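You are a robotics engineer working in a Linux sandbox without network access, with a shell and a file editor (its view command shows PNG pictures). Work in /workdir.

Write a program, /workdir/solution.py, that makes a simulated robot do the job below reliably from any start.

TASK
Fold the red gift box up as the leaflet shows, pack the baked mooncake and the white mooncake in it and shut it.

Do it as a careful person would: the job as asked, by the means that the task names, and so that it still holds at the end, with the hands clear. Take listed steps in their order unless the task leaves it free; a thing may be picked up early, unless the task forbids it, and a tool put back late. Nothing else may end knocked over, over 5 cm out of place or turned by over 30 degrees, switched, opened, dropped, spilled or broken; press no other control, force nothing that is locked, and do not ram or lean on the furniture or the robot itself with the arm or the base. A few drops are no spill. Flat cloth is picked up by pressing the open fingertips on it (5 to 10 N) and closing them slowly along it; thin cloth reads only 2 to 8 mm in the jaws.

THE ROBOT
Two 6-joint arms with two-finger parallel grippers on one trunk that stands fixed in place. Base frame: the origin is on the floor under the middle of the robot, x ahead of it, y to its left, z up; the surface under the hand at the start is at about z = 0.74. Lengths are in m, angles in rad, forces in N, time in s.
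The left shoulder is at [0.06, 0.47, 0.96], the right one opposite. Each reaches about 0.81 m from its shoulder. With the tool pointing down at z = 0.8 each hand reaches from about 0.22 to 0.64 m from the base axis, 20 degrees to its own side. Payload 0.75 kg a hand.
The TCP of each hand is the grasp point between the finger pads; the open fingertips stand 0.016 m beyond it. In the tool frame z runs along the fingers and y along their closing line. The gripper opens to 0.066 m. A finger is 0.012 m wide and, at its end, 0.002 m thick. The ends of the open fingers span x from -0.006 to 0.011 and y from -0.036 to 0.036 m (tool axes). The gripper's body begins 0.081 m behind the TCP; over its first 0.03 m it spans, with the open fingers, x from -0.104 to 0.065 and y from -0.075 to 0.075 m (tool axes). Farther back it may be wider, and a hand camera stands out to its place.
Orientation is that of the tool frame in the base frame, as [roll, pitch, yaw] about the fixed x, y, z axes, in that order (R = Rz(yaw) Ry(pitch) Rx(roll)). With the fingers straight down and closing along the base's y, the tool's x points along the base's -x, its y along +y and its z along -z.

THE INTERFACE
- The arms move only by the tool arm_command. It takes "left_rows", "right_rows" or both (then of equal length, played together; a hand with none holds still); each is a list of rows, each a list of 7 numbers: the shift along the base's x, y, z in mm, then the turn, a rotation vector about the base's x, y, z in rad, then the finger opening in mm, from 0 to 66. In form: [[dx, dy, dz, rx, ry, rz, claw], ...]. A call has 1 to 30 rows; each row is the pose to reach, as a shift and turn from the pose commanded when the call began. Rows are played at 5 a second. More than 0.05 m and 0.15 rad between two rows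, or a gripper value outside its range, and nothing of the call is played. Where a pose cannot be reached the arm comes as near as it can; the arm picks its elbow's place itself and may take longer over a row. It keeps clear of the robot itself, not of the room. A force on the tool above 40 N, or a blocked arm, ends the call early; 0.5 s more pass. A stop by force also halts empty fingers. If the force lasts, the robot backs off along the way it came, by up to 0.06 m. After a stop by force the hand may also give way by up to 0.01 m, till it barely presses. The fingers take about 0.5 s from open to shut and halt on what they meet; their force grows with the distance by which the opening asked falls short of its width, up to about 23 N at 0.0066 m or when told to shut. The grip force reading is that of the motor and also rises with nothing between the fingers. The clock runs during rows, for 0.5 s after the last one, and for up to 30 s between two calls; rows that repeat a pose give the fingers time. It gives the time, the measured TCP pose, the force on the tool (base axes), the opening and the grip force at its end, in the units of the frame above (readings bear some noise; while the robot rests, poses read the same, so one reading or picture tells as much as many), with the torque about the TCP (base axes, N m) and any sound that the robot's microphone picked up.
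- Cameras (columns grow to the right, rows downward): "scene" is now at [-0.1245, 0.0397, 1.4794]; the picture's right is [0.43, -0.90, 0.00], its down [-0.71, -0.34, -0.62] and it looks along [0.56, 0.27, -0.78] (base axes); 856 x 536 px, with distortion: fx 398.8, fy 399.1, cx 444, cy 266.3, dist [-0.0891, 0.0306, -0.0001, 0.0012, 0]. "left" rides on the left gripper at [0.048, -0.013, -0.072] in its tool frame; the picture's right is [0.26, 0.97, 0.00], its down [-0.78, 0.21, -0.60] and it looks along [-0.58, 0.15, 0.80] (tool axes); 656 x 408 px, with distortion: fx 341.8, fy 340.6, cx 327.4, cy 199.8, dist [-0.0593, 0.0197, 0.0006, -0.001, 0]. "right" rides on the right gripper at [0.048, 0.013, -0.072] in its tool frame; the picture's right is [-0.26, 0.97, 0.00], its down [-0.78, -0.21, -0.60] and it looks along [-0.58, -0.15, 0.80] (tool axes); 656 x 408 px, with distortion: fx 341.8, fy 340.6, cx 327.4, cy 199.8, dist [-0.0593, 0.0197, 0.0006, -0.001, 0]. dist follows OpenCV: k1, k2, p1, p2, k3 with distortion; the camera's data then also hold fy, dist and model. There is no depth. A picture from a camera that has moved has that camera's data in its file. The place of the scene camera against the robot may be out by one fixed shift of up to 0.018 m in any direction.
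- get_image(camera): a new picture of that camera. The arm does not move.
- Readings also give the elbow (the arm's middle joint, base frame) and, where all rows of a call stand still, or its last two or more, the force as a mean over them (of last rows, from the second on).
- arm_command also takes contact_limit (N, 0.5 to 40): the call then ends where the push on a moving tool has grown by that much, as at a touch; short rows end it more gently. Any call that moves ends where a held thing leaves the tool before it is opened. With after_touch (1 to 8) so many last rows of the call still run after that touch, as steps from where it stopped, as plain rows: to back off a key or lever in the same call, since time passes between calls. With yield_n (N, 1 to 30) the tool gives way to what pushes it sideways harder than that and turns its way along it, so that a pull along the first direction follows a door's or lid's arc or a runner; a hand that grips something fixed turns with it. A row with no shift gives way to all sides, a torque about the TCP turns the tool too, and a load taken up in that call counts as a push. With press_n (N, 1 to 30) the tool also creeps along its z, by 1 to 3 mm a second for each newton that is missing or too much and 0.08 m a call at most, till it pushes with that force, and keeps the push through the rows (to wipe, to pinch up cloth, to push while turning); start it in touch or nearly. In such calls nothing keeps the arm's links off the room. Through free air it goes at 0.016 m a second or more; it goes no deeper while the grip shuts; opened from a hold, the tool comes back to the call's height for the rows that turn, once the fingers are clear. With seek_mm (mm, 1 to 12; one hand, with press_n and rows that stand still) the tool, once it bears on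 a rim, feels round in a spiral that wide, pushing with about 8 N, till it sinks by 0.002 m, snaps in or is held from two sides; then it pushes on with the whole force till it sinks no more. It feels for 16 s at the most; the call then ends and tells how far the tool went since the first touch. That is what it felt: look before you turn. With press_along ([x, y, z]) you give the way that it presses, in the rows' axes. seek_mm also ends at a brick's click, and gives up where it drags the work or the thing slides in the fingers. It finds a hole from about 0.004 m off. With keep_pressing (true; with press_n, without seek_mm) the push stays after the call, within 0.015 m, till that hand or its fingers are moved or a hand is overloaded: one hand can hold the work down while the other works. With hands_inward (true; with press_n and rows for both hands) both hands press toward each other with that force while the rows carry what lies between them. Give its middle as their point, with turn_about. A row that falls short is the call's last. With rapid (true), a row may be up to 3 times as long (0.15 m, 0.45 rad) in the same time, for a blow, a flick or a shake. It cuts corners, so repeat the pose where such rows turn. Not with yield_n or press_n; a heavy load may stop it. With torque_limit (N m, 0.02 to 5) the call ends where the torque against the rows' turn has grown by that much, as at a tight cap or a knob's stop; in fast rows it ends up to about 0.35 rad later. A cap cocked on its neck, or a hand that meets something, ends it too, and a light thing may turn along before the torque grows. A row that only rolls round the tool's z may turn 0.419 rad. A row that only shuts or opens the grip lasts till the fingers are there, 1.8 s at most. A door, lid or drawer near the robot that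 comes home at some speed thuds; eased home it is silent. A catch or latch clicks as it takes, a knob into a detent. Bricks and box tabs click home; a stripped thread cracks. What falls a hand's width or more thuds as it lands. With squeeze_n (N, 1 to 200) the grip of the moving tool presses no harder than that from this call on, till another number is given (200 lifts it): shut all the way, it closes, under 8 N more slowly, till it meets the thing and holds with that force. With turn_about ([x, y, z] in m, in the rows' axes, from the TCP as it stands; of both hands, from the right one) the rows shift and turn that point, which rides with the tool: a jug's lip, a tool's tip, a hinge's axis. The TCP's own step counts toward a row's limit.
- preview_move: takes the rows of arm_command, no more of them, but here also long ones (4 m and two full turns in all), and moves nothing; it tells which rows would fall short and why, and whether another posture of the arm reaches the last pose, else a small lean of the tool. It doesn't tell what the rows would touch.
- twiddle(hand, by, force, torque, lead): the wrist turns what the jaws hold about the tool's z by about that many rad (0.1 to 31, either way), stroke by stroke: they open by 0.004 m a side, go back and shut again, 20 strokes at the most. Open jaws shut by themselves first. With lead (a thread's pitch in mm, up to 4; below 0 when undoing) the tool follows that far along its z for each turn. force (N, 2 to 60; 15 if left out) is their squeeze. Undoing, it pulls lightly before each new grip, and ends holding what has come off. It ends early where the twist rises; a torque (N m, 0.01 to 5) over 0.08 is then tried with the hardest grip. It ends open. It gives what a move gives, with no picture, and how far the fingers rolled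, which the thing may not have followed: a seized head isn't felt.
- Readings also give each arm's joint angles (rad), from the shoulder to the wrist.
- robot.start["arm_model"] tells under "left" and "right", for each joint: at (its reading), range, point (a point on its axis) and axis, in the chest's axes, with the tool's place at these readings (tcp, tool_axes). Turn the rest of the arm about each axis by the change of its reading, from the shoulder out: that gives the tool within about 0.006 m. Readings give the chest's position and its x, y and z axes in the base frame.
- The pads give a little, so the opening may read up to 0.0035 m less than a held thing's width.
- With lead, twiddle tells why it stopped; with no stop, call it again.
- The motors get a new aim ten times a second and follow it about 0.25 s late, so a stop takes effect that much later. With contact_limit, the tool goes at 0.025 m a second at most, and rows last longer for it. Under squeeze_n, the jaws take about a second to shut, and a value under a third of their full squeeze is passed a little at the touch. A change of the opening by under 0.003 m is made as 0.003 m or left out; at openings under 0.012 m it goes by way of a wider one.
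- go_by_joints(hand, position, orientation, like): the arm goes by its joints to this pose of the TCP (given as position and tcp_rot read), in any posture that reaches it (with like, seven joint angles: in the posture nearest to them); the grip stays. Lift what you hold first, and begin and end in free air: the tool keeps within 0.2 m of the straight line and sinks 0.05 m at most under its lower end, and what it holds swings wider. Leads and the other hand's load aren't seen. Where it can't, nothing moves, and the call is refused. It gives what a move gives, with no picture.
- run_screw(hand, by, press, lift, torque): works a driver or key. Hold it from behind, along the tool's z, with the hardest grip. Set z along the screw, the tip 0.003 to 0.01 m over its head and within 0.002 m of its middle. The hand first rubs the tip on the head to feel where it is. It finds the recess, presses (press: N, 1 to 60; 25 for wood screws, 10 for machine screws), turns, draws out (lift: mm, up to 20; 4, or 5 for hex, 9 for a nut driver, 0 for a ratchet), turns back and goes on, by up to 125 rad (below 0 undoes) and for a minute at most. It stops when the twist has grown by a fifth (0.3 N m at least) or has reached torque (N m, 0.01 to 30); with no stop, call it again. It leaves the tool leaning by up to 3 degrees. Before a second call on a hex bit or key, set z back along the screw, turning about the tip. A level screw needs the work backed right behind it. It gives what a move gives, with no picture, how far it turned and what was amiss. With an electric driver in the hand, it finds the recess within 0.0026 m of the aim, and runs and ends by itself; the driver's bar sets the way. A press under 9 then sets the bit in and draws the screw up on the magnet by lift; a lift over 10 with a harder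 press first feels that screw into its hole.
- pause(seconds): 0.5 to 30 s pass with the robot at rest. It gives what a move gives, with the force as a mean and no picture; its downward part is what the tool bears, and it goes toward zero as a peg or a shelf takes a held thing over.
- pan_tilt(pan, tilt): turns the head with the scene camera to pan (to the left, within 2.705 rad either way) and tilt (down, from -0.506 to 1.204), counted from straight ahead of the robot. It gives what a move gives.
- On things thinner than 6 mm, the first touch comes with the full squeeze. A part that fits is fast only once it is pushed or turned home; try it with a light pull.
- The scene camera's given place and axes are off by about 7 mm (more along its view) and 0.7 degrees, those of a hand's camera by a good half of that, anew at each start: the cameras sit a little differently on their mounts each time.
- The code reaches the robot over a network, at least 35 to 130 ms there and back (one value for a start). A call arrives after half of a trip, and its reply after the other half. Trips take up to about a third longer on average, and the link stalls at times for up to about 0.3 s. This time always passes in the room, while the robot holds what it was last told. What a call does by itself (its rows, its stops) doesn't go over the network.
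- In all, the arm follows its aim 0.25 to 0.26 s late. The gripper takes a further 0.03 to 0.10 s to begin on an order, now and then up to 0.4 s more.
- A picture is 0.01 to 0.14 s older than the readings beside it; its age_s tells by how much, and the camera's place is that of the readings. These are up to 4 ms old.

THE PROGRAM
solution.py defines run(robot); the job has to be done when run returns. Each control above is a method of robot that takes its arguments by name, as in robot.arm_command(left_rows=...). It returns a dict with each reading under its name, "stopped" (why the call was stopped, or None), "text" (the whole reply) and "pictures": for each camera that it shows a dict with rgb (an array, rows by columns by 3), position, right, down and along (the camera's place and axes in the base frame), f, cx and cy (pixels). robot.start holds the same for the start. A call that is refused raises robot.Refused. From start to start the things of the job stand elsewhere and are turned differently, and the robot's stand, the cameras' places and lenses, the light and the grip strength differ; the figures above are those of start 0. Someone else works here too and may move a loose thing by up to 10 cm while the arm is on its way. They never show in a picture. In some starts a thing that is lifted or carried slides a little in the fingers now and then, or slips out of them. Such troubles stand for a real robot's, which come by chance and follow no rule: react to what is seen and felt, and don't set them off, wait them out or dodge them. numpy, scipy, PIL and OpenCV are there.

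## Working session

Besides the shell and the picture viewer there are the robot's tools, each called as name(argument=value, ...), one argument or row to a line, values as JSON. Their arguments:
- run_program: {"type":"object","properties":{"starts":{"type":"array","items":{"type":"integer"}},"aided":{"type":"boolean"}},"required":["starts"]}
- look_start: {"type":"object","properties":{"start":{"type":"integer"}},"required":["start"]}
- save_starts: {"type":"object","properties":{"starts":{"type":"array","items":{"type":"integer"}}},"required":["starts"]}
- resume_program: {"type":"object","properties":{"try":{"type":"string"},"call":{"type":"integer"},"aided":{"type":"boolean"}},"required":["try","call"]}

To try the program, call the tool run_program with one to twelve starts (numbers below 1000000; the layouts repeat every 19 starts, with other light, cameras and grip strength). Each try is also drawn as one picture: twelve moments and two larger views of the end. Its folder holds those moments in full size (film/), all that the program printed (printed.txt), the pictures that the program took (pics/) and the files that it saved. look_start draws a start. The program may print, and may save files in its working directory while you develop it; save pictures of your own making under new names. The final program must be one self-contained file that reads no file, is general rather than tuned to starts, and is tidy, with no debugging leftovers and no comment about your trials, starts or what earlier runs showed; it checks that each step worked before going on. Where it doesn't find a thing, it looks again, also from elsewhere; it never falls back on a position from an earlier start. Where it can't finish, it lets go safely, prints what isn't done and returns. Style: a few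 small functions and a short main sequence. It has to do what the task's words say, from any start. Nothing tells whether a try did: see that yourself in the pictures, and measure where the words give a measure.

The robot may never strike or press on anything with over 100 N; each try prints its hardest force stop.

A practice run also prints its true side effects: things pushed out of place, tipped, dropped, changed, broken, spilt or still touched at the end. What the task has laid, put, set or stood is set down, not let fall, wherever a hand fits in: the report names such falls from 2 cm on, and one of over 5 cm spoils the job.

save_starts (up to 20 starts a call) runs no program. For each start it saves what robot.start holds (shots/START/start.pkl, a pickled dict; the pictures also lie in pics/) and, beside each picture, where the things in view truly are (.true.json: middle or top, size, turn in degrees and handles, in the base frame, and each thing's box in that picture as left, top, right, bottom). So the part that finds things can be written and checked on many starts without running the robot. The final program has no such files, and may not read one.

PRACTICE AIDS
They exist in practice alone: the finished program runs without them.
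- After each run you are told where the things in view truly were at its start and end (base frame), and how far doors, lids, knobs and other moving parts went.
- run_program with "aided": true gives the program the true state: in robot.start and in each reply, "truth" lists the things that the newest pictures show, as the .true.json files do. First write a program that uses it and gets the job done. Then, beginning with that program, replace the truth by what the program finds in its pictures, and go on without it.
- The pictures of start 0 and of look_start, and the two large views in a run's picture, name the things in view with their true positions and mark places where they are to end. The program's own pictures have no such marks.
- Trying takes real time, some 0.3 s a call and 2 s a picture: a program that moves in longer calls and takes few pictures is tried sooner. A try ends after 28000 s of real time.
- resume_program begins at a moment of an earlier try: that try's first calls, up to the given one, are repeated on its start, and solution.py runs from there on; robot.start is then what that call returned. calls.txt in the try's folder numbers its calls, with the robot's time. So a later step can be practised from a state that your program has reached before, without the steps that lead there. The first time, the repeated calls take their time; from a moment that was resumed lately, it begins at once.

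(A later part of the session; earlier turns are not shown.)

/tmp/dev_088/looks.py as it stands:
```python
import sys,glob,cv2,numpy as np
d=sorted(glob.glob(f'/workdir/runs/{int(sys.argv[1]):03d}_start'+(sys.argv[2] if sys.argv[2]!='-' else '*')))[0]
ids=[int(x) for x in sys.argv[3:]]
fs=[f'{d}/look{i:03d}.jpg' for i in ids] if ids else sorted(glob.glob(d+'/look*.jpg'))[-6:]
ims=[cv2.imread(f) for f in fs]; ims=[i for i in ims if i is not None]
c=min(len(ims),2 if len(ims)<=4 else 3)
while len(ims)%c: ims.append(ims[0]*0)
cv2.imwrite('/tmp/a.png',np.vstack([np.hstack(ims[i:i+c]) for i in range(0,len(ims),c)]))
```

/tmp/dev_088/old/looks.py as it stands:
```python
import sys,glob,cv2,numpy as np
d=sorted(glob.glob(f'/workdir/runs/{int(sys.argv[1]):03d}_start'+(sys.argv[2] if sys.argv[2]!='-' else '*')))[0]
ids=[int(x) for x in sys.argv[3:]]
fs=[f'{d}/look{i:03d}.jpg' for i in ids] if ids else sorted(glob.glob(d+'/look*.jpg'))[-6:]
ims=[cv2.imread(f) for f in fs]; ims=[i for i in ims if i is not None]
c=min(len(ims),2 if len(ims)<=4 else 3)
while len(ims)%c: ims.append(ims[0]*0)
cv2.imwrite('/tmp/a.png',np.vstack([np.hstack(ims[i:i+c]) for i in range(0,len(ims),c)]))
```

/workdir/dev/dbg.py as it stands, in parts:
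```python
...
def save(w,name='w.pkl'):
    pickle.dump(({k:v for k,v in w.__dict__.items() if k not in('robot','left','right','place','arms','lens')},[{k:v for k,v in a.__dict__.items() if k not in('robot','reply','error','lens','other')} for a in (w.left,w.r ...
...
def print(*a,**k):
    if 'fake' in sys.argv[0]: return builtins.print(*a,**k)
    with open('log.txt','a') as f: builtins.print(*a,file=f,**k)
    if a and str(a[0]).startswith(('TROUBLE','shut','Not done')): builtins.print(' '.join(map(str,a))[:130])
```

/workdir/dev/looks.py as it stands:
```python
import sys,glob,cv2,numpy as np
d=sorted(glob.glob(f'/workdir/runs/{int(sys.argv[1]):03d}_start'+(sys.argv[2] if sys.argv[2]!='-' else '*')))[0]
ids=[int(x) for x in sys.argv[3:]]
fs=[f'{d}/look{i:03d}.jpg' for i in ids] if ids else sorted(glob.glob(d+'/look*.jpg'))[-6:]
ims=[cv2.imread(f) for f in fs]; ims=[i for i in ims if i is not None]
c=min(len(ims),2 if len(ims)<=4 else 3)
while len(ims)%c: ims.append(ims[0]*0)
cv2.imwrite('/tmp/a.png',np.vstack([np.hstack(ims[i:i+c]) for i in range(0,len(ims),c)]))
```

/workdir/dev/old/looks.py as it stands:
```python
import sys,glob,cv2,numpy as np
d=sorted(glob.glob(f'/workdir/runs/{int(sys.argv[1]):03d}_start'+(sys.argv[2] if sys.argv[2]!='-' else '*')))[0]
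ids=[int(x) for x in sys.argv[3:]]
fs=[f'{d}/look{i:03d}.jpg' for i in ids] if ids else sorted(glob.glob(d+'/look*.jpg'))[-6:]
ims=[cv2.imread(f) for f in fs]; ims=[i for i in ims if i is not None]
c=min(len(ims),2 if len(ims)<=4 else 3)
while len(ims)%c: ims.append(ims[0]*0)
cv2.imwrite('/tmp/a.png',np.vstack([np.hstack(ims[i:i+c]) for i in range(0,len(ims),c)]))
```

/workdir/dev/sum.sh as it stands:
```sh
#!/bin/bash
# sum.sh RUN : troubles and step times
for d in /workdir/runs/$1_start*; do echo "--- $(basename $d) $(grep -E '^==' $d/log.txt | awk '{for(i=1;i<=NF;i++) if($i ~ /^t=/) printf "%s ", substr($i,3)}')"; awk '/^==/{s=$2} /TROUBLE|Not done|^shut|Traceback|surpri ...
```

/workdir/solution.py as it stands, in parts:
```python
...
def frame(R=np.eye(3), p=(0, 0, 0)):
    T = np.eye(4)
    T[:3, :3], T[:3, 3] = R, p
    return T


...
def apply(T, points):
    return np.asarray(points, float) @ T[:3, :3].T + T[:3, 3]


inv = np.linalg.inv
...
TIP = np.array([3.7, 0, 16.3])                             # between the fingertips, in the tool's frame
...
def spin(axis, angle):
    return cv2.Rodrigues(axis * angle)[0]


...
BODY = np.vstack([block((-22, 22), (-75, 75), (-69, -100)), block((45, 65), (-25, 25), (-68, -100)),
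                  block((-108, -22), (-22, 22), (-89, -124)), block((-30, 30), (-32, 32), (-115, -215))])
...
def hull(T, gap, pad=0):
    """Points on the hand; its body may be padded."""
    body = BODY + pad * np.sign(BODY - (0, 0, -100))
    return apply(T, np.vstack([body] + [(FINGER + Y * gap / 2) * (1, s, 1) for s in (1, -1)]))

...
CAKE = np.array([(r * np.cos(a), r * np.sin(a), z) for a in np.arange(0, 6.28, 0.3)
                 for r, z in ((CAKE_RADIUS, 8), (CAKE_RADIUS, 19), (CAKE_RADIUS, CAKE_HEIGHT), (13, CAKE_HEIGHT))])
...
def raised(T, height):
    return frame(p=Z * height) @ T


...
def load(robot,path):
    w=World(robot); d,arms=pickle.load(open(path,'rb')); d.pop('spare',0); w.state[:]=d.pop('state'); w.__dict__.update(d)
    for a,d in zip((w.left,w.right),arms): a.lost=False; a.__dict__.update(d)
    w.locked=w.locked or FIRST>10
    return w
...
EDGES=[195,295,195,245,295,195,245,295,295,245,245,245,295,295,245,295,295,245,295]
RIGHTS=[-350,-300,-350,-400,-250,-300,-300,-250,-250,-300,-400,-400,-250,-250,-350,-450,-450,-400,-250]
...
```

```bash
cd /workdir; cat dev/vis.py
```

```text
# ---------------------------------------------------------------- pictures
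PIVOT = np.array([0, 0, 100.0])            # near the fingertips, in a hand camera's frame


class View:
    """A picture with its camera, and maps of what is red card and what is dark robot."""

    def __init__(self, picture):
        self.pose = frame(np.array([picture[k] for k in ('right', 'down', 'along')]).T,
                          np.array(picture['position']) * 1000)
        self.picture = picture  #D
        self.focal = np.array([picture['f'], picture.get('fy', picture['f'])])
        self.middle = np.array([picture['cx'], picture['cy']])
        self.dist = np.array(picture.get('dist', np.zeros(5)))
        self.rgb = cv2.GaussianBlur(np.float32(picture['rgb']), (0, 0), 0.8)
        self.log = np.log(self.rgb + 8)
        r, g, b = self.log.transpose(2, 0, 1)
        self.red = np.clip((r - g - np.maximum(g - b, 0) - 0.28) / 0.2, 0, 1)
        light = self.rgb.max(2)
        dark = (light < 0.5 * np.percentile(light, 97)) & (self.red < 0.3)
        self.dark = np.float32(cv2.morphologyEx(np.uint8(dark), cv2.MORPH_OPEN, np.ones((7, 7))))
        self.near_dark = cv2.dilate(self.dark, np.ones((7, 7)))

    def mask(self, points):
        """Take no notice of what lies within the outline of these points (base frame)."""
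        outline = cv2.convexHull(np.int32(self.project(points)))
        for image in (self.dark, self.near_dark):
            cv2.fillConvexPoly(image, outline, 1)

    def pixels(self, points):
        """Points in the camera's frame to pixels."""
        depth = np.maximum(points[..., 2], 5)
        x, y = np.clip(points[..., 0] / depth, -2, 2), np.clip(points[..., 1] / depth, -2, 2)
        k1, k2, p1, p2, _ = self.dist
        rr = x * x + y * y
        gain = 1 + k1 * rr + k2 * rr * rr
        return self.middle + self.focal * np.stack([x * gain + 2 * p1 * x * y + p2 * (rr + 2 * x * x),
                                                    y * gain + 2 * p2 * x * y + p1 * (rr + 2 * y * y)], -1)

    def project(self, points):
        """Points in the base frame to pixels."""
        return self.pixels(apply(inv(self.pose), points))

    def rays(self, pixels):
        K = np.array([[self.focal[0], 0, self.middle[0]], [0, self.focal[1], self.middle[1]], [0, 0, 1]])
        flat = cv2.undistortPoints(np.float64(pixels).reshape(-1, 1, 2), K, self.dist)[:, 0]
        return np.c_[flat, np.ones(len(flat))]

    def sample(self, image, pixels):
        return cv2.remap(image, np.float32(pixels), None, cv2.INTER_LINEAR, borderMode=cv2.BORDER_REPLICATE)

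    def holds(self, pixels, margin=3):
        return ((pixels > margin) & (pixels < np.array(self.red.shape[::-1]) - margin)).all(-1)

    def card_edges(self, pixels, normals, reach):
        """How strongly red card ends at each whole step along the normals, within the reach."""
        line = pixels[:, None] + np.arange(-reach - 4, reach + 5)[None, :, None] * normals[:, None]
        log, red, dark = (self.sample(image, line) for image in (self.log, self.red, self.dark))
        step = np.linalg.norm(log[:, 5:-3] - log[:, 3:-5], axis=2)
        return step * red[:, 2:-6] * (1 - np.maximum(dark[:, 8:], dark[:, 6:-2])) * self.holds(line[:, 4:-4])


def peaks(strength, floor):
    """For each row the offset of the best peak from the middle, near ones preferred, and whether there is one."""
    reach = strength.shape[1] // 2
    offsets = np.arange(-reach, reach + 1)
    a, b, c = strength[:, :-2], strength[:, 1:-1], strength[:, 2:]
    worth = np.where((b >= a) & (b > c) & (b > floor), np.minimum(b, 0.5), 0) * (1 - 0.7 * abs(offsets[1:-1]) / reach)
    rows, best = np.arange(len(b)), worth.argmax(1)
    a, b, c = a[rows, best], b[rows, best], c[rows, best]
    return offsets[best + 1] + 0.5 * (a - c) / np.minimum(a - 2 * b + c, -1e-6), worth[rows, best] > 0


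def image_edges(view, points, tangents, outward):
    """Pixels and outward image normals of edge points given in the camera's frame."""
    pixels = view.pixels(points)
    normals = (view.pixels(points + tangents) - pixels)[:, ::-1] * (1, -1)
    normals *= np.sign(((view.pixels(points + outward) - pixels) * normals).sum(1))[:, None]
    return pixels, normals / (np.linalg.norm(normals, axis=1)[:, None] + 1e-9)


def box_edges(view, box, angles, skip=(), masked=True):
    """The box's edges as they should appear; box is its frame in the camera's frame."""
    names, points, normals = visible_edges(inv(box)[:3, 3], angles)
    frames = {name: box @ T for name, T in fold(angles).items()}
    placed = carry(frames, names, points)
    pixels, across = image_edges(view, placed, carry(frames, names, points + np.cross(normals, Z)) - placed,
                                 carry(frames, names, points + normals) - placed)
    keep = view.holds(pixels) & (placed[:, 2] > 20) & ~np.isin(names, skip)
    if masked and keep.any():
        keep[keep] = view.sample(view.near_dark, pixels[keep, None])[:, 0] < 0.5
    return names[keep], points[keep], pixels[keep], across[keep]


def scan_hinge(view, box, angles, name, skip):
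    """The angle of this hinge that suits the picture best, whatever was expected."""
    def support(angle):
        _, _, pixels, normals = box_edges(view, box, {**angles, name: angle}, skip)
        strength = view.card_edges(pixels, normals, 3) * (1 - abs(np.arange(-3, 4)) / 8) if len(pixels) else np.zeros((0, 1))
        return (np.interp(strength.max(1), (0.03, 0.15), (-0.6, 0.6)).sum()) - min(abs(angle - angles[name]) / 8, 4)

    return max(np.arange(-56. if 'ear' in name else -4., 150, 2), key=support)


def fit_box(view, box, spread, angles, free, reaches, x, skip=()):
    """Move the box (a frame in the camera's frame) and its free hinges onto the picture's edges.

    spread is the covariance of its shift and turn about the fingertips, free the uncertainty of each
    free hinge. Gives that shift and turn, their covariance, the angles, and the share of edges found."""
    scale = scipy.linalg.block_diag(np.linalg.cholesky(spread), np.diag(list(free.values())))

    def state(x):
        x = scale @ x
        return nudge(PIVOT, x[:6]) @ box, {**angles, **{n: angles.get(n, 0) + d for n, d in zip(free, x[6:])}}

    def project(x):
        T, bends = state(x)
        return view.pixels(apply(T, carry(fold(bends), names, points)))

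    for reach in reaches:
        names, points, pixels, normals = box_edges(view, *state(x), skip)
        if len(names) < 10:
            return None
        offset, found = peaks(view.card_edges(pixels, normals, reach), 0.08)
        J = np.stack([((project(x + 0.01 * e) - pixels) * normals).sum(1) / 0.01 for e in np.eye(len(x))], 1)
        step, H = robust_step(J, offset, found, x, max(reach / 6, 0.6), 0.15)
        x += step
    good = found & (abs(offset - J @ step) < 1.5)
    spread = scale @ inv(H) @ scale.T
    return SimpleNamespace(step=(scale @ x)[:6], spread=spread[:6, :6], angles=state(x)[1],
                           doubt=dict(zip(free, np.sqrt(np.diag(spread)[6:]))),
                           support={n: np.where(found, 1, -2)[names == n].sum() for n in PANELS},
                           info=dict(pixels=pixels, res=offset - J @ step, found=found, names=names),  #D
                           count=good.sum(), share=good.mean(), box=state(x)[0])


def find_edges(view, box, spread, angles, doubt, unsure):
    """The best fit from several starts: first without the unsure hinges, which are then sought one by one."""
    wide = np.sqrt(np.trace(spread[:3, :3])) > 6 or any(d > 6 for n, d in doubt.items() if n not in unsure)
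    fit = None
    for seed in range(12):
        new = fit_box(view, box, spread, angles, doubt, (40, 40) * int(wide) + (24, 14, 8, 5, 3, 3),
                      np.random.default_rng(seed).normal(size=6 + len(doubt)) * (seed > 0), family(unsure))
        if new and (fit is None or new.count > fit.count):
            fit = new
        if fit and fit.share > 0.8 - 0.03 * seed:
            break
    if fit and unsure:
        angles = dict(fit.angles)
        for i, name in enumerate(unsure):
            angles[name] = scan_hinge(view, fit.box, angles, name, family(unsure[i + 1:]))
        start = np.r_[np.linalg.solve(np.linalg.cholesky(spread), fit.step), np.zeros(len(doubt))]
        fit = fit_box(view, box, spread, angles, {**doubt, **dict.fromkeys(unsure, 6)}, (8, 5, 3, 3), start)
    return fit


def finger_edges(gap):
    """Points, tangents and outward directions along the outline of both fingertips (tool frame)."""
    rows = []
    for side in (1, -1):
        a, b, a_up, b_up = (np.array([[8.75, 0.4, 16.85], [-1.3, 0, 15.95], [15, 13.55, -14], [-18.5, 4.6, -34]])
                            + Y * gap / 2) * (1, side, 1)
        for start, end, outward in ((a, a_up, X), (b, b_up, -X), (a, b, Z)):
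            rows += [(point, unit(end - start), outward) for point in np.linspace(start, end, 14)[2:-2]]
    return [np.array(column) for column in zip(*rows)]


def fit_fingers(view, tool, gap):
    """The tool's frame in the camera's frame, from the outline of the fingertips; None if they don't show."""
    points, tangents, outward = finger_edges(gap)
    sigma, x = np.array([4, 4, 5, 0.004, 0.004, 0.004]), np.zeros(6)

    def state(x):
        return nudge(np.zeros(3), x * sigma) @ tool

    for reach in (45, 45, 30, 15, 8, 4, 3):
        T = state(x)
        pixels, normals = image_edges(view, apply(T, points), tangents @ T[:3, :3].T, outward @ T[:3, :3].T)
        line = pixels[:, None] + np.arange(-reach - 4, reach + 5)[None, :, None] * normals[:, None]
        light, dark = view.sample(view.rgb.max(2), line), view.sample(view.dark, line)
        offset, found = peaks((light[:, 5:-3] - light[:, 3:-5]) / 200 * dark[:, :-8] * (1 - dark[:, 8:]), 0.08)
        J = np.stack([((view.pixels(apply(state(x + 0.01 * e), points)) - pixels) * normals).sum(1) / 0.01
                      for e in np.eye(6)], 1)
        step = robust_step(J, offset, found, x, max(reach / 5, 0.5))[0]
        x += step
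    return state(x) if (found & (abs(offset - J @ step) < 1)).mean() > 0.85 else None


def robust_step(J, offset, found, x, scale, worth=1.0):
    """A least-squares step that shrugs off false matches; x is in units of its own uncertainty."""
    step = np.zeros(len(x))
    for _ in range(8):
        weight = worth * found / (scale ** 2 + (offset - J @ step) ** 2)
        H = J.T @ (J * weight[:, None]) + np.eye(len(x))
        step = np.linalg.solve(H, J.T @ (weight * offset) - x)
    return step, H
```

```bash
cd /workdir; grep -E "^mount|^calib" runs/102_start58/log.txt; awk '/^== 10/,0' runs/102_start58/log.txt | cut -c1-150 | sed -n '16,45p'; python3 dev/looks.py 102 58 102 109 110 111 112 116
```

```text
mount left [ 1.5 -3.4 -2.1]
calib left [True, True, True, True, True] [-0.6  0.3  0.2  1.   0.  -1.9] [0.1 1.6 2.3] [434.2 279.2] -101.5  box [438. 278. 741.] -101 t0
mount right [ 0.1 -3.4  1.6]
calib right [True, True] [-0.3 -0.5 -0.   1.6 -0.5 -0.8] [-1.   2.4 -2.4] [436.2 279.9] -100.8  box [438. 278. 741.] -101 t0
calib right [True, True, True, True, True] [-0.1 -0.3  0.5  1.2 -1.2 -0.2] [0.2 2.3 1.5] [410.4  47.4] 0.3  box [410.  45. 741.] 0 t0
calib left [True, True, True, True, True] [-0.   0.1  0.   1.   0.2 -1.8] [-0.2 -1.1  0.4] [410.5  47.1] 0.2  box [410.  45. 741.] 0 t0
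look 114 r n 184 share 0.53 mis 0.14 step [-3.5 -6.7 -2.7] [-0.4  1.  -1.8] front=32
TROUBLE lock_front () the box is not where it was | bear+=94 bear-=93 fear+=92 fear-=92 front=43 inner=3 side+=90 side-=84 top=12 box [399.  51. 741.]
   arrive left [-1.4 -2.3 -6.5] [-0.9 -1.4 -1.5] True
   arrive right [0.1 7.2 3.3] [-0.8 -0.1 -3.4] True
search ['1.09 395 70 -4', '0.62 345 90 -36']
cake True 0.98 0.59
cake False 0.96 0.39
survey [  1.1 395.   70.   -0.1] {'baked': array([ 442.3, -184.9,  740. ]), 'white': array([ 344.1, -188.1,  740. ])}
look 115 l n 455 share 0.79 mis 0.07 step [-6.2 -1.4  3.3] [-0.5  0.4 -0.6] inner=103 top=83
look 116 l n 424 share 0.67 mis 0.07 step [-5.1  2.7  3. ] [-0.1  0.6 -0.7] bear+=95 bear-=93 fear+=91 fear-=91 front=93 inner=82 side+=88 side-=85 to
look 117 l n 491 share 0.66 mis 0.09 step [-4.9 -6.2  0.2] [-0.2  0.1 -0.7] inner=103
look 118 l n 428 share 0.65 mis 0.07 step [ 0.5 -6.9 -1.5] [ 0.3  0.2 -1. ] bear+=94 bear-=93 fear+=92 fear-=92 front=32 inner=38 side+=90 side-=85 to
TROUBLE lock_front () cannot make out the box's front and top and inner | bear+=94 bear-=93 fear+=92 fear-=92 front=41 inner=2 side+=90 side-=84 top=1
   arrive left [ 5.1 -0.1 17.4] [-0.9 -1.4 -1.5] True
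search ['1.09 395 70 -4', '0.62 345 90 -36']
cake True 0.97 0.57
cake False 0.95 0.35
survey [  1.1 395.   70.   -0.1] {'baked': array([ 442.3, -184.9,  740. ]), 'white': array([ 344.2, -188.1,  740. ])}
look 119 l n 451 share 0.82 mis 0.06 step [-6.5 -1.6  3.3] [-0.6  0.4 -0.6] inner=103 top=83
look 120 l n 517 share 0.67 mis 0.06 step [-4.4  2.1  2.4] [-0.1  0.5 -0.6] inner=103
look 121 l n 531 share 0.68 mis 0.08 step [-5.6 -5.9  0.2] [-0.2  0.  -0.8] inner=103
look 122 l n 416 share 0.72 mis 0.03 step [-0.4  2.2  5.6] [-0.   1.  -0.4] bear+=94 bear-=93 fear+=90 fear-=93 front=37 side+=90 side-=83 top=98
TROUBLE lock_front () cannot make out the box's front and top and inner | bear+=94 bear-=93 fear+=92 fear-=92 front=41 inner=2 side+=90 side-=84 top=1
   arrive left [ 3.3 -2.9 10.2] [-0.9 -1.4 -1.5] True
search ['1.09 395 70 -4', '0.62 345 90 -36']
cake True 0.98 0.60
cake False 0.94 0.35
survey [  1.1 395.   70.   -0.1] {'baked': array([ 442.2, -184.8,  740. ]), 'white': array([ 344.2, -188.2,  740. ])}
look 123 l n 468 share 0.80 mis 0.07 step [-6.7 -2.4  3.2] [-0.5  0.4 -0.6] inner=103
look 124 l n 540 share 0.70 mis 0.07 step [-5.3  2.2  2.8] [-0.1  0.5 -0.7] inner=103 top=83
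```

View /tmp/a.png

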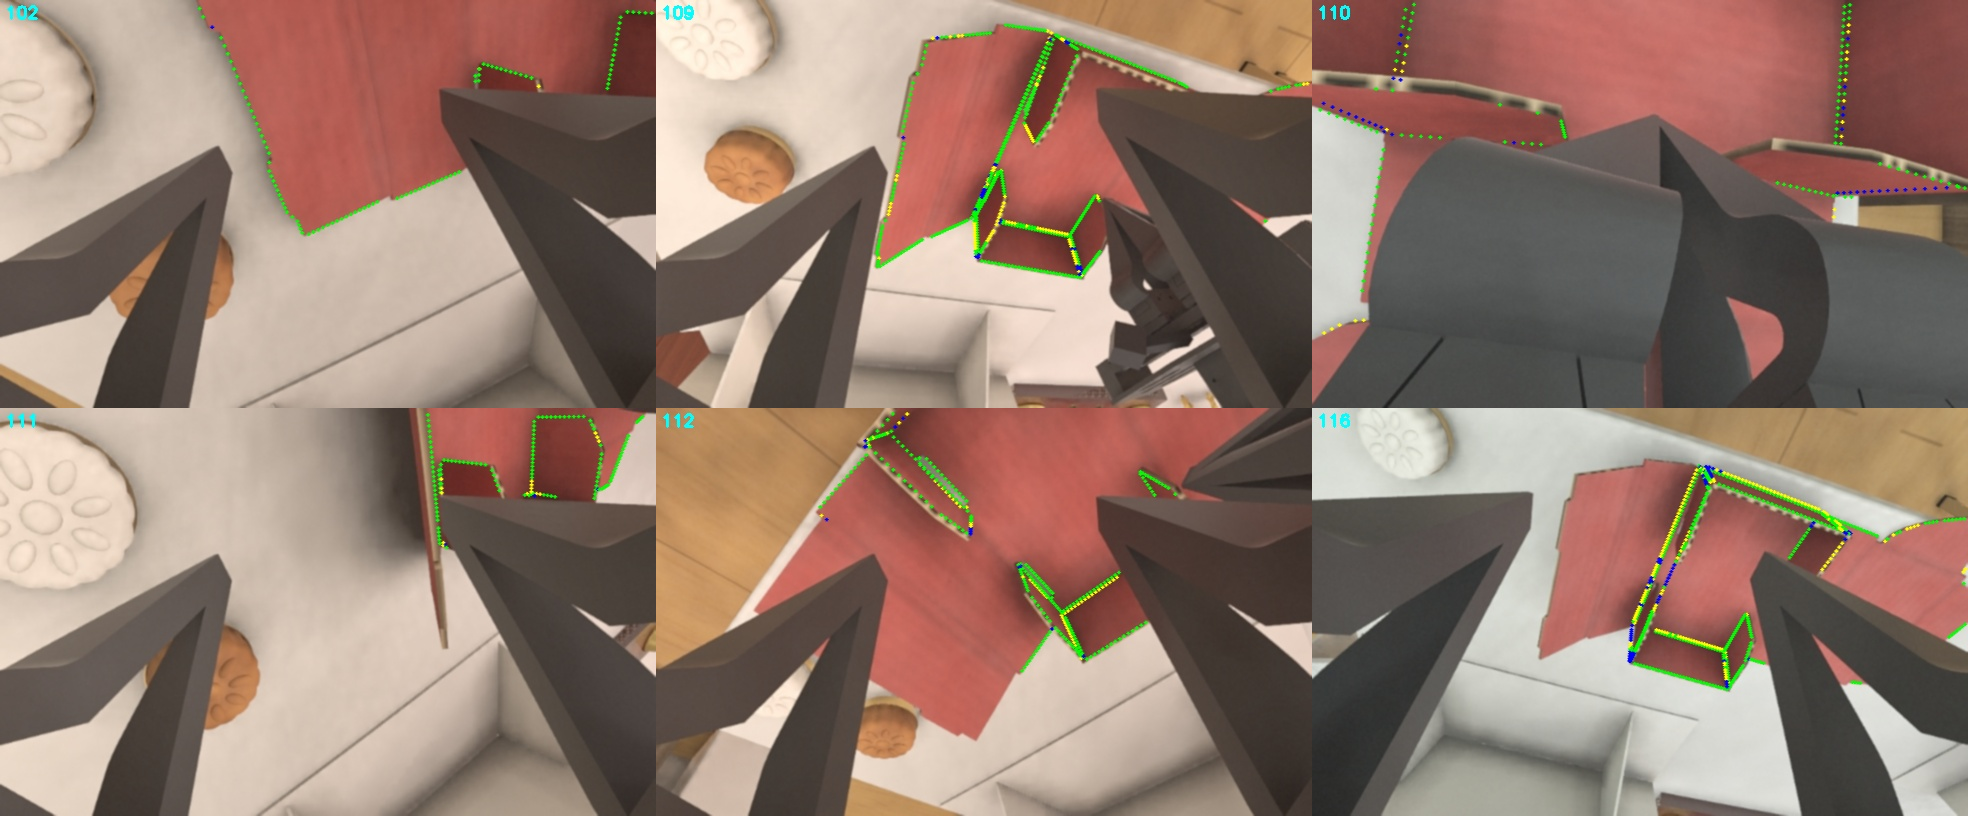

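```bash
cd /workdir; for d in runs/09[45]_start* runs/10[12]_start*; do echo "$(basename $d) $(awk '/^== 9/,/^== 11/' $d/log.txt | grep -E '^front seen|rolled|plan  ' | sed -E 's/^front seen.*\| .*front=([0-9]+).*/F\1/; s/^front seen.*/F0/; s/ rolled front=([0-9]+)[^ ]* top=([0-9]+)[^ ]* inner=([-0-9]+).*/R\1,\2,\3/; s/  plan  \| (.) cost ([^ ]*) tilt ([^ ]*) az ([^ ]*) cam ([^ ]*).*/[\1\2 t\3 a\4 c\5]/' | uniq | tr '\n' ' ' | cut -c1-200)"; done
```

```text
094_start4 
095_start11 [r0.42 t21 a-114 c-177] F40 [r0.65 t31 a-104 c-179] R90,98,33 
095_start13 [r0.51 t18 a-88 c-178] F38 [r0.67 t31 a-108 c176] R89,97,40 
095_start14 [r0.41 t21 a-117 c-180] F13 [r0.41 t21 a-117 c180] F42 [r0.79 t31 a-107 c177] R90,97,32 
095_start15 [r0.43 t18 a-89 c-179] F39 [r0.80 t30 a-89 c-179] R86,86,45 
095_start17 [r0.40 t21 a-116 c-179] F40 [r0.69 t31 a-104 c-180] R90,98,29 
095_start18 [r0.52 t18 a-88 c-178] F13 [r0.37 t21 a-118 c179] F41 [r0.71 t31 a-108 c177] R90,98,37 
095_start19 [r0.45 t18 a-85 c-175] F0 [r0.46 t18 a-85 c-175] F40 [r0.61 t31 a-105 c179] R88,97,33 
095_start2 
095_start3 [r0.42 t21 a-115 c-178] F37 [r0.75 t31 a-109 c176] R90,98,34 
095_start35 [r0.41 t21 a-114 c-177] F0 [r0.42 t21 a-114 c-178] F41 [r0.65 t31 a-104 c-179] R90,98,33 
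095_start6 [r0.43 t14 a-129 c4] F40 [r0.64 t31 a-103 c-179] R90,98,38 
095_start7 [r0.51 t18 a-89 c-179] F39 [r0.70 t31 a-109 c176] R90,98,28 
101_start20 [r0.47 t18 a-91 c179] F0 [r0.45 t18 a-91 c179] F40 [r0.88 t30 a-92 c178] R90,98,31 
101_start21 [r0.40 t14 a-131 c2] F11 [r0.47 t18 a-86 c-176] F41 [r0.62 t31 a-105 c179] R88,97,39 
101_start23 [r0.43 t18 a-89 c-179] F40 [r0.81 t30 a-89 c-179] R90,98,32 
101_start24 [r0.42 t18 a-89 c-179] F14 [r0.42 t18 a-89 c-179] F42 [r0.72 t31 a-110 c175] R89,97,37 
101_start27 [r0.40 t21 a-114 c-178] F40 [r0.65 t31 a-104 c-180] R90,98,32 
101_start28 [r0.43 t21 a-115 c-178] F40 [r0.71 t31 a-105 c179] R90,98,37 
101_start29 [r0.48 t18 a-89 c-179] F14 [r0.39 t18 a-90 c-180] F41 [r0.71 t31 a-110 c175] R90,98,34 
101_start30 [r0.36 t21 a-112 c-176] F39 [r0.66 t31 a-102 c-178] R90,98,35 
101_start31 [r0.43 t21 a-116 c-179] F0 [r0.44 t21 a-116 c-180] F40 [r0.67 t31 a-106 c179] R90,98,30 
101_start34 [r0.40 t21 a-116 c-179] F40 [r0.75 t31 a-105 c179] R90,98,36 
101_start36 [r0.43 t18 a-92 c178] F0 [r0.44 t18 a-92 c178] F40 [r0.84 t30 a-92 c178] R87,91,45 
101_start38 [r0.42 t21 a-113 c-176] F40 [r0.62 t31 a-102 c-178] R88,97,42 
102_start40 [r0.42 t18 a-89 c-179] F17 [r0.40 t18 a-89 c-179] F42 [r0.73 t31 a-108 c176] R90,98,35 
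102_start41 [r0.41 t18 a-93 c177] F39 [r0.83 t30 a-93 c177] R87,91,44 
102_start43 [r0.36 t18 a-92 c178] F40 [r0.76 t30 a-92 c178] R90,98,33 
102_start45 [r0.42 t21 a-115 c-179] F40 [r0.84 t31 a-105 c179] R89,97,40 
102_start53 [r0.45 t18 a-94 c176] F39 [r0.89 t30 a-94 c176] R89,97,33 
102_start54 [r0.51 t18 a-89 c-179] F10 [r0.42 t21 a-119 c177] F41 [r0.70 t31 a-109 c175] R90,98,31 
102_start57 
102_start58 [r0.39 t18 a-94 c176] F0 [r0.39 t18 a-94 c176] F14 [r0.39 t18 a-94 c176] F41 [r0.83 t30 a-94 c176] R41,9,1 [r0.62 t14 a-139 c-6] [r0.74 t13 a-145 c-6] awk: fatal: cannot open file `runs/094_start4/log.txt' for reading: No such file or directory
```

```bash
cd /workdir; grep -B2 TROUBLE runs/102_start43/log.txt | cut -c1-170; cat dev/relook.py; python3 - <<'E'
from PIL import Image
import glob
fs=sorted(glob.glob('runs/102_start43/film/*.png')); print([f.split('_')[-1][:-4] for f in fs])
ims=[Image.open(f) for f in fs]
W,H=ims[0].size
cr=[im.crop((int(W*.42),0,int(W*.86),int(H*.56))) for im in ims]
w,h=cr[0].size
M=Image.new('RGB',(w*4,h*3))
for i,c in enumerate(cr): M.paste(c,((i%4)*w,(i//4)*h))
M.save('/tmp/m.png'); print(M.size)
E
dev/sum.sh 102 0 | grep start43
```

```text
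   in l tip [ 73.4 -32.5  28.3] err [-0.2 -0.6  1. ] gap 39 F [ 3.5 -5.4 -2.2] | bear+=-41 bear-=-24 fear+=51 fear-=-20 inner=-2 side+=93 side-=89 top=5 box [376. 108. 74
look 89 l n 16 share 0.11 mis 0.12 step [-2.1  2.5  2.5] [ 0.1 -0.2  0.3] bear+=-40 bear-=-22 fear+=56 fear-=-20 side+=83 side-=89 top=7
TROUBLE fold_ear ('fear+',) the box is not where it was | bear+=-41 bear-=-24 fear+=14 fear-=-20 inner=-2 side+=94 side-=89 top=5 box [375. 110. 742.] -30 t0
--
  plan  | l cost 0.13 tilt 15 az 78 cam 92 | r cost 0.32 tilt 15 az -79 cam 101
look 155 r n 53 share 0.29 mis 0.13 step [ 1.2 -1.5  0.2] [0. 0. 0.] flap=51
TROUBLE raise_back () the box is not where it was |  box [388. -82. 742.] -1 t0
--
  plan  | l cost 0.12 tilt 15 az 77 cam 91 | r cost 0.32 tilt 15 az -78 cam 102
look 157 r n 61 share 0.34 mis 0.14 step [-0.2  0.1 -0.2] [ 0. -0. -0.] flap=51
TROUBLE raise_back () the box is not where it was |  box [388. -82. 742.] -1 t0
--
  plan  | l cost 0.12 tilt 15 az 78 cam 91 | r cost 0.32 tilt 15 az -78 cam 102
look 159 r n 68 share 0.37 mis 0.14 step [ 0.8 -0.   0.8] [ 0.   0.1 -0. ] flap=51
TROUBLE raise_back () the box is not where it was |  box [388. -82. 742.] -1 t0
--
  plan  | l cost 0.19 tilt 3 az 1 cam 91 | r cost 0.41 tilt 15 az -76 cam 104
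look 163 r n 63 share 0.34 mis 0.09 step [ 0.  -1.2  0.5] [ 0.  -0.1  0.2] flap=52
TROUBLE raise_back () the box is not where it was |  box [380. -54. 741.] -1 t0
"""Re-fit saved looks: relook.py run..."""
import sys,glob,pickle; sys.path.insert(0,'/workdir')
import solution as S, numpy as np
from solution import *
tot=[0,0,0]; errs=[]; shares=[]
for r in sys.argv[1:]:
  for f in sorted(glob.glob(f'/workdir/runs/{int(r):03d}_start*/look*.pkl')):
    pic,box,spread,angles,doubt,unsure,true=pickle.load(open(f,'rb'))[:7]
    angles={n:(a if n in unsure or abs(true.get(n,a)-a)<6 else true[n]) for n,a in angles.items()}
    fit=find_edges(View(pic),box,spread,angles,doubt,unsure); tot[0]+=1
    bad=fit is None or fit.count<40 or fit.share<0.65
    vague=[] if bad else [n for n in unsure if sum(fit.support[m] for m in family([n]))<12 or fit.doubt[n]>2.5]
    if fit: shares.append(fit.share)
    if bad or (unsure and unsure[0] in vague): tot[1]+=1; print(f[14:],'rejected',unsure,fit and (fit.count,round(fit.share,2),[(sum(fit.support[m] for m in family([n])),round(fit.doubt[n],1)) for n in unsure])); continue
    for n in unsure:
        if n in true and n not in vague:
            errs.append(fit.angles[n]-true[n])
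            if abs(errs[-1])>3: print(f[14:],n,'%.0f true %.0f'%(fit.angles[n],true[n]))
print(tot,'rms',np.sqrt(np.mean(np.square(errs))),len(errs),'share',np.percentile(shares,[5,25,50]).round(2).tolist())
['0s', '42s', '116s', '208s', '327s', '510s', '777s', '966s', '1190s', '1464s', '1642s', '1928s']
(1128, 672)
--- 102_start43 1 53 365 440 530 697 890 961 1036 1121 1167 1216 1273 1317 1362 1433 1494 1535 1772 1829 1858 
```

View /tmp/m.png

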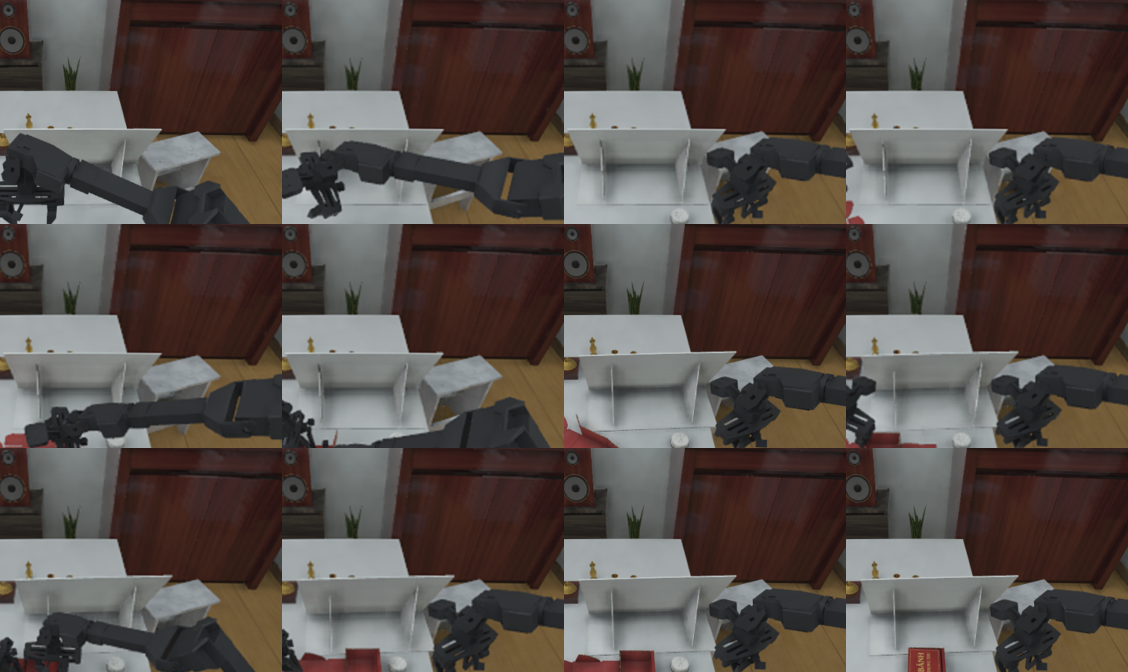

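```bash
cd /workdir; awk '/^== 4/,/^== 6/' runs/102_start43/log.txt | grep -v "^ end\|^\[\|^     \|^cake\|^search" | cut -c1-200; python3 dev/looks.py 102 43 87 88 89 155 156 163
```

```text
== 4 crease side- t=530 cpu 91 wall 741
   drag [10. 99.] to [353. 160.] miss [  1. -14.] yaw -0 1 l touch -1.0 lag [3.1 2.6] dz -0.1 F [ 2. -6.  4.] reach 404
   drag [16.  0.] to [370. 146.] miss [ 1. -3.] yaw 1 0 l touch -0.9 lag [6.8 2.3] dz -0.2 F [-9.  4. 15.] reach 425
  plan  | l cost 0.25 tilt 2 az -180 cam 90
   prise side- 60.2 57.0 bear+=-41 fear+=-42 side+=92 side-=36 top=8 box [376. 136. 741.] -1 t0
   prised bear+=-41 fear+=-42 side+=92 side-=13 top=8 | bear+=-41 side+=92 side-=14 top=8 box [379. 136. 741.] 0 t0
look 80 l n 10 share 0.16 mis 0.01 step [0.7 5.3 3.8] [-0.  0. -0.] bear+=-41 fear+=-42 side+=92 side-=13 top=8
   drag [-21. -93.] to [353.  50.] miss [8. 8.] yaw 1 20 l touch -1.1 lag [ -9.5 -10. ] dz 0.2 F [-1. 10. 12.] reach 486
   drag [-26.  -8.] to [335.  50.] miss [1. 1.] yaw 20 21 l touch -0.8 lag [-9.5 -4.5] dz 0.2 F [ 6. -2.  6.] reach 468
  plan  | r cost 0.51 tilt 41 az -80 cam -60 | l cost 0.13 tilt 15 az 74 cam -106
   before bear+=-40 fear+=-42 side+=89 side-=14 top=8 | bear+=-41 fear+=-45 side+=88 side-=14 top=8 box [339.  47. 741.] 20 t0
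side- seen bear+=-40 bear-=-22 fear+=-45 fear-=-19 side+=89 side-=90 top=7 | bear+=-41 bear-=-24 fear+=-45 fear-=-20 side+=88 side-=89 top=8 box [341.  51. 742.] 21 t0
== 5 fold_ear fear+ t=697 cpu 143 wall 951
  plan  | l cost 0.34 tilt 18 az 131 cam -117 | r cost 0.83 tilt 40 az -70 cam 110
   in l tip [ 73.4 -32.5  28.3] err [-0.2 -0.6  1. ] gap 39 F [ 3.5 -5.4 -2.2] | bear+=-41 bear-=-24 fear+=51 fear-=-20 inner=-2 side+=93 side-=89 top=5 box [376. 108. 742.] -30 t0
look 89 l n 16 share 0.11 mis 0.12 step [-2.1  2.5  2.5] [ 0.1 -0.2  0.3] bear+=-40 bear-=-22 fear+=56 fear-=-20 side+=83 side-=89 top=7
TROUBLE fold_ear ('fear+',) the box is not where it was | bear+=-41 bear-=-24 fear+=14 fear-=-20 inner=-2 side+=94 side-=89 top=5 box [375. 110. 742.] -30 t0
   arrive left [ 7.7 -7.  28.4] [ 0.4  1.  -0.5] True
   arrive right [ 1.2 -1.5 -4.4] [0.2 0.4 0.7] True
survey [  1.2 370.  115.   -0.5] {'baked': array([ 332.9, -187.6,  740. ]), 'white': array([ 424.7, -186.4,  740. ])}
  turn plan 5 [ 1.9 46.3] [array([ 66., 215.,   0.]), -57, np.float64(29.356366329964853)]
   drag [ 2. 46.] to [371. 162.] miss [ 1. -6.] yaw -29 -29 l touch -0.8 lag [3.2 4.2] dz 0.1 F [ 3. -7.  6.] reach 429
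  turn plan -71 [0. 0.] [array([ 66., 215.,   0.]), -57, np.float64(29.446982187604537)]
  plan shove | l cost 0.37 tilt 8 az 161 cam -79
   shove [ 66. 215.] 29 to [344. 164.] miss [ 0. -7.] yaw 0 -1 l touch -1.3 lag [-1.5 -0.5] dz 0.0 F [ 6. -2. -2.] reach 364
   drag [   9. -107.] to [353.  50.] miss [6. 1.] yaw -1 -1 l touch -1.0 lag [-6.5 -8.8] dz -0.0 F [-4. 10. 14.] reach 487
  plan  | r cost 0.64 tilt 18 az -129 cam -132 | l cost 0.15 tilt 40 az 73 cam -107
look 97 l n 46 share 0.69 mis 0.01 step [ 0.2 -0.  -0.1] [ 0. -0. -0.] bear+=-40 bear-=-21 fear+=13 fear-=-21 side+=92 side-=86 top=7
look 98 r n 48 share 0.74 mis 0.00 step [-0.7 -0.5 -0.7] [ 0.   0.1 -0.1] bear+=-40 bear-=-21 fear+=13 fear-=-21 side+=94 side-=86 top=7
   in r tip [ 77.4 -32.9  36.2] err [0.2 0.6 2.2] gap 36 F [-4.5 -7.1  0.3] | bear+=-40 bear-=-24 fear+=100 fear-=-20 side+=83 side-=88 top=8 box [361.  43. 741.] -2 t0
fear+ seen 55.2 bear+=-41 bear-=-24 fear+=56 fear-=-20 side+=83 side-=88 top=8 box [362.  43. 741.] -1 t0
   in r tip [ 89.1 -13.2  29.8] err [0.5 1.5 1.7] gap 24 F [-6.3 -9.4  1.2] | bear+=-41 bear-=-24 fear+=159 fear-=-20 side+=86 side-=88 top=8 box [362.  43. 741.] -1 t0
fear+ seen 94.2 bear+=-41 bear-=-24 fear+=93 fear-=-20 side+=88 side-=88 top=8 box [361.  44. 741.] -2 t0
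== 6 fold_ear bear+ t=890 cpu 191 wall 1208
```

View /tmp/a.png

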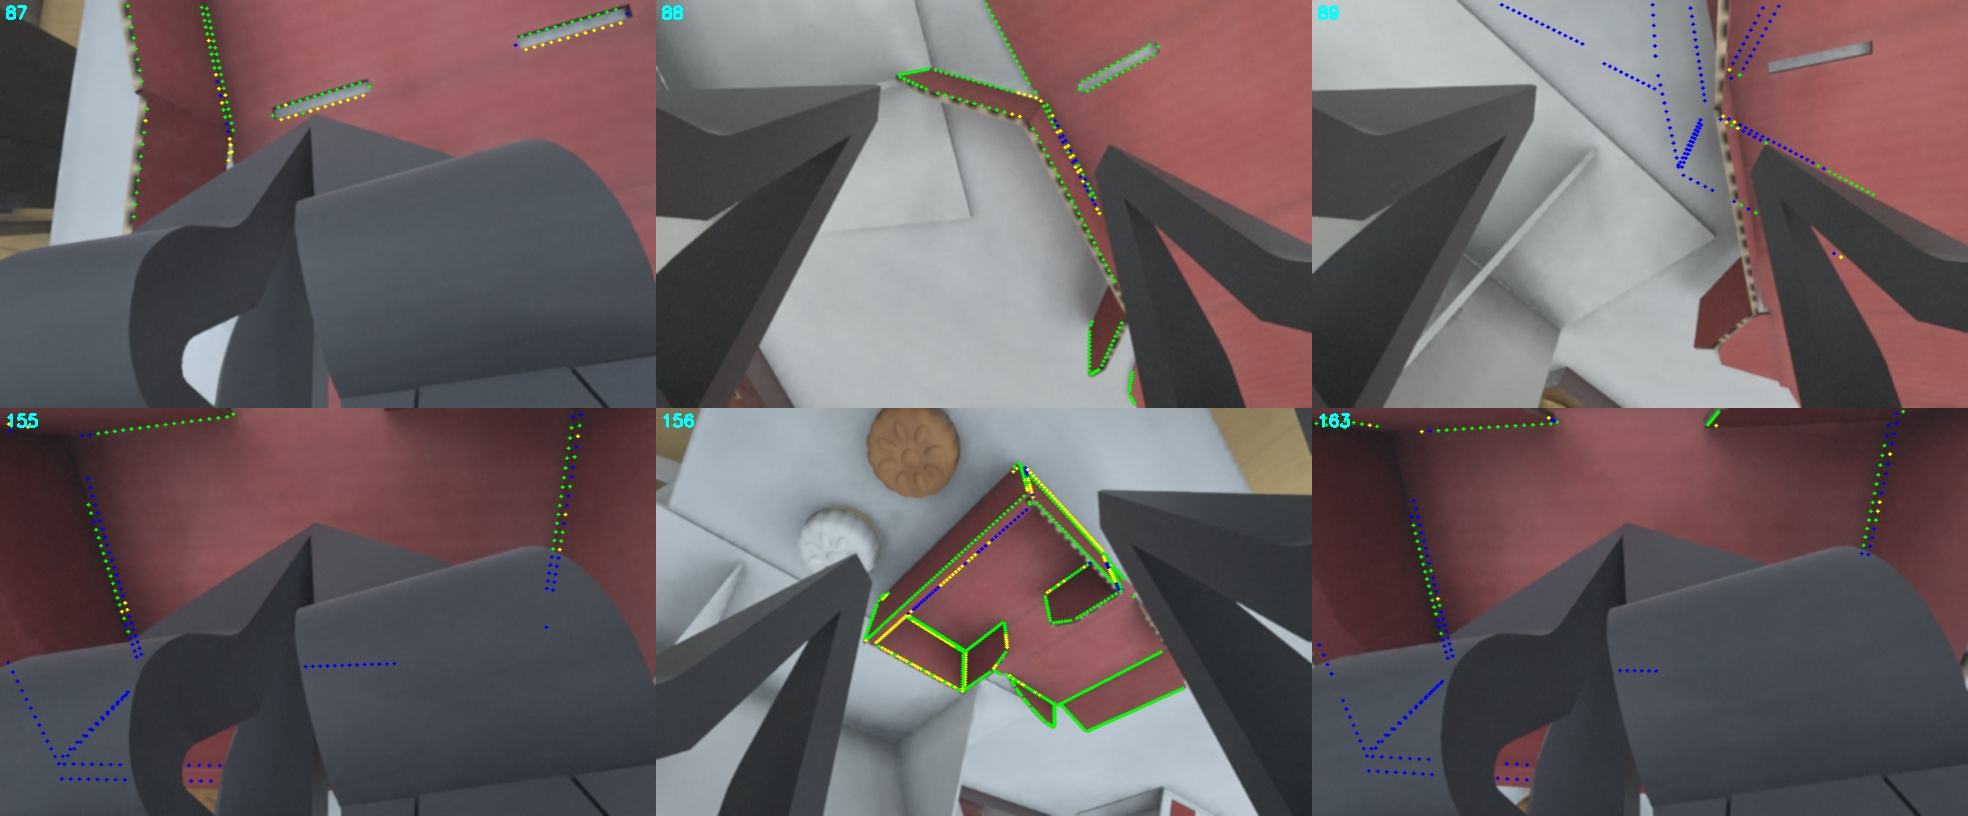

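```bash
cd /workdir; python3 - <<'E'
import sys,glob,pickle,json; sys.argv=['fake']; sys.path.insert(0,'dev')
import solution as S,numpy as np,cv2
from solution import *
# hold clearance
w,arms=pickle.load(open('runs/102_start43/w5.pkl','rb'))
pic=pickle.load(open('runs/102_start43/look087.pkl','rb'))
box=pic[1]; x,y,yaw=w['state'][24:]; B=frame(spin(Z,yaw),(x,y,740)); T=B@inv(box)@arms[1]['mount']; T=raised(T,-25)
H=hull(T,0); print('tip',apply(T,TIP),'low',H[:len(BODY),2].min())
for n,c in w['cakes'].items(): print(n,c,cKDTree(c+CAKE).query(H)[0].min())
for d in sorted(glob.glob('runs/10[12]_start*')):
  out=[]
  for side in ('left','right'):
    fs=sorted(glob.glob(d+f'/pics/*_{side}.png'))
    p=[np.percentile(cv2.imread(f)[::4,::4].max(2),97) for f in fs]
    out.append('%s first %d pct %s'%(side[0],p[0],np.percentile(p,[0,10,50,100]).round()))
  print(d[5:],out)
by={}
for d in sorted(glob.glob('runs/09[3-9]_start*')+glob.glob('runs/10*_start*')):
    k=int(d.split('start')[1])%19
    fs=sorted(glob.glob(d+'/pics/*_scene.png'))
    if len(fs)>1 and glob.glob(d+'/log.txt') and '== 0' in open(d+'/log.txt').read(): by[k]=fs[1]
tiles=[]
for k in sorted(by):
    f=by[k]; c=json.load(open(f[:-4]+'.json')); im=cv2.imread(f); edge=S.EDGES[k]; L=S.RIGHTS[k]+770
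    R=np.array([c['right'],c['down'],c['along']]); p=np.array(c['position'])
    s=2
    xs=np.arange(edge+500,edge+100,-s); ys=np.arange(L+450,L-100,-s)
    G=np.stack(np.meshgrid(xs,ys,[740],indexing='ij'),-1).reshape(-1,3)/1000
    K=np.array([[c['f'],0,c['cx']],[0,c.get('fy',c['f']),c['cy']],[0,0,1]])
    px=cv2.projectPoints((G-p)@R.T,np.zeros(3),np.zeros(3),K,np.array(c['dist']))[0].reshape(len(xs),len(ys),2).astype(np.float32)
    t=cv2.remap(im,px[...,0],px[...,1],cv2.INTER_LINEAR)
    cv2.line(t,(0,100),(225,100),(0,0,255),1); cv2.line(t,(225,0),(225,100),(0,0,255),1)
    cv2.putText(t,f'{k} e{edge:.0f} L{L}',(5,t.shape[0]-5),0,0.6,(0,255,255),2)
    tiles.append(t)
while len(tiles)%5: tiles.append(tiles[0]*0)
cv2.imwrite('/tmp/m.png',np.vstack([np.hstack(tiles[i:i+5]) for i in range(0,len(tiles),5)]))
E
```

```text
tip [320.9 -17.9 749.2] low 757.7195408601686
white [ 427.6 -180.3  740. ] 5.5705579369308795
baked [ 335. -183.  740.] 4.599867020903452
101_start20 ['l first 221 pct [157. 178. 198. 232.]', 'r first 153 pct [144. 165. 182. 207.]']
101_start21 ['l first 206 pct [152. 167. 193. 220.]', 'r first 199 pct [156. 188. 202. 235.]']
101_start23 ['l first 200 pct [143. 169. 187. 210.]', 'r first 198 pct [142. 185. 200. 226.]']
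101_start24 ['l first 183 pct [140. 167. 184. 211.]', 'r first 197 pct [140. 174. 195. 223.]']
101_start27 ['l first 183 pct [145. 164. 178. 203.]', 'r first 154 pct [136. 154. 179. 199.]']
101_start28 ['l first 182 pct [171. 185. 195. 222.]', 'r first 192 pct [134. 180. 199. 226.]']
101_start29 ['l first 206 pct [143. 166. 179. 209.]', 'r first 205 pct [144. 182. 197. 217.]']
101_start30 ['l first 236 pct [184. 199. 218. 249.]', 'r first 192 pct [157. 180. 191. 221.]']
101_start31 ['l first 211 pct [114. 150. 170. 211.]', 'r first 210 pct [123. 160. 196. 234.]']
101_start34 ['l first 210 pct [150. 172. 197. 231.]', 'r first 184 pct [141. 178. 194. 214.]']
101_start36 ['l first 186 pct [153. 169. 182. 212.]', 'r first 169 pct [123. 156. 166. 191.]']
101_start38 ['l first 208 pct [150. 173. 188. 213.]', 'r first 166 pct [146. 162. 178. 200.]']
102_start40 ['l first 163 pct [128. 142. 161. 189.]', 'r first 186 pct [126. 154. 170. 198.]']
102_start41 ['l first 198 pct [142. 174. 191. 223.]', 'r first 191 pct [146. 183. 196. 224.]']
102_start43 ['l first 200 pct [138. 157. 181. 218.]', 'r first 176 pct [100. 152. 176. 213.]']
102_start45 ['l first 189 pct [144. 157. 177. 206.]', 'r first 160 pct [149. 165. 187. 217.]']
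102_start53 ['l first 200 pct [149. 169. 203. 225.]', 'r first 209 pct [178. 207. 225. 252.]']
102_start54 ['l first 173 pct [136. 152. 174. 199.]', 'r first 180 pct [117. 155. 176. 200.]']
102_start57 ['l first 217 pct [159. 172. 196. 230.]', 'r first 201 pct [168. 183. 198. 227.]']
102_start58 ['l first 232 pct [157. 178. 201. 232.]', 'r first 203 pct [171. 198. 220. 255.]']
```

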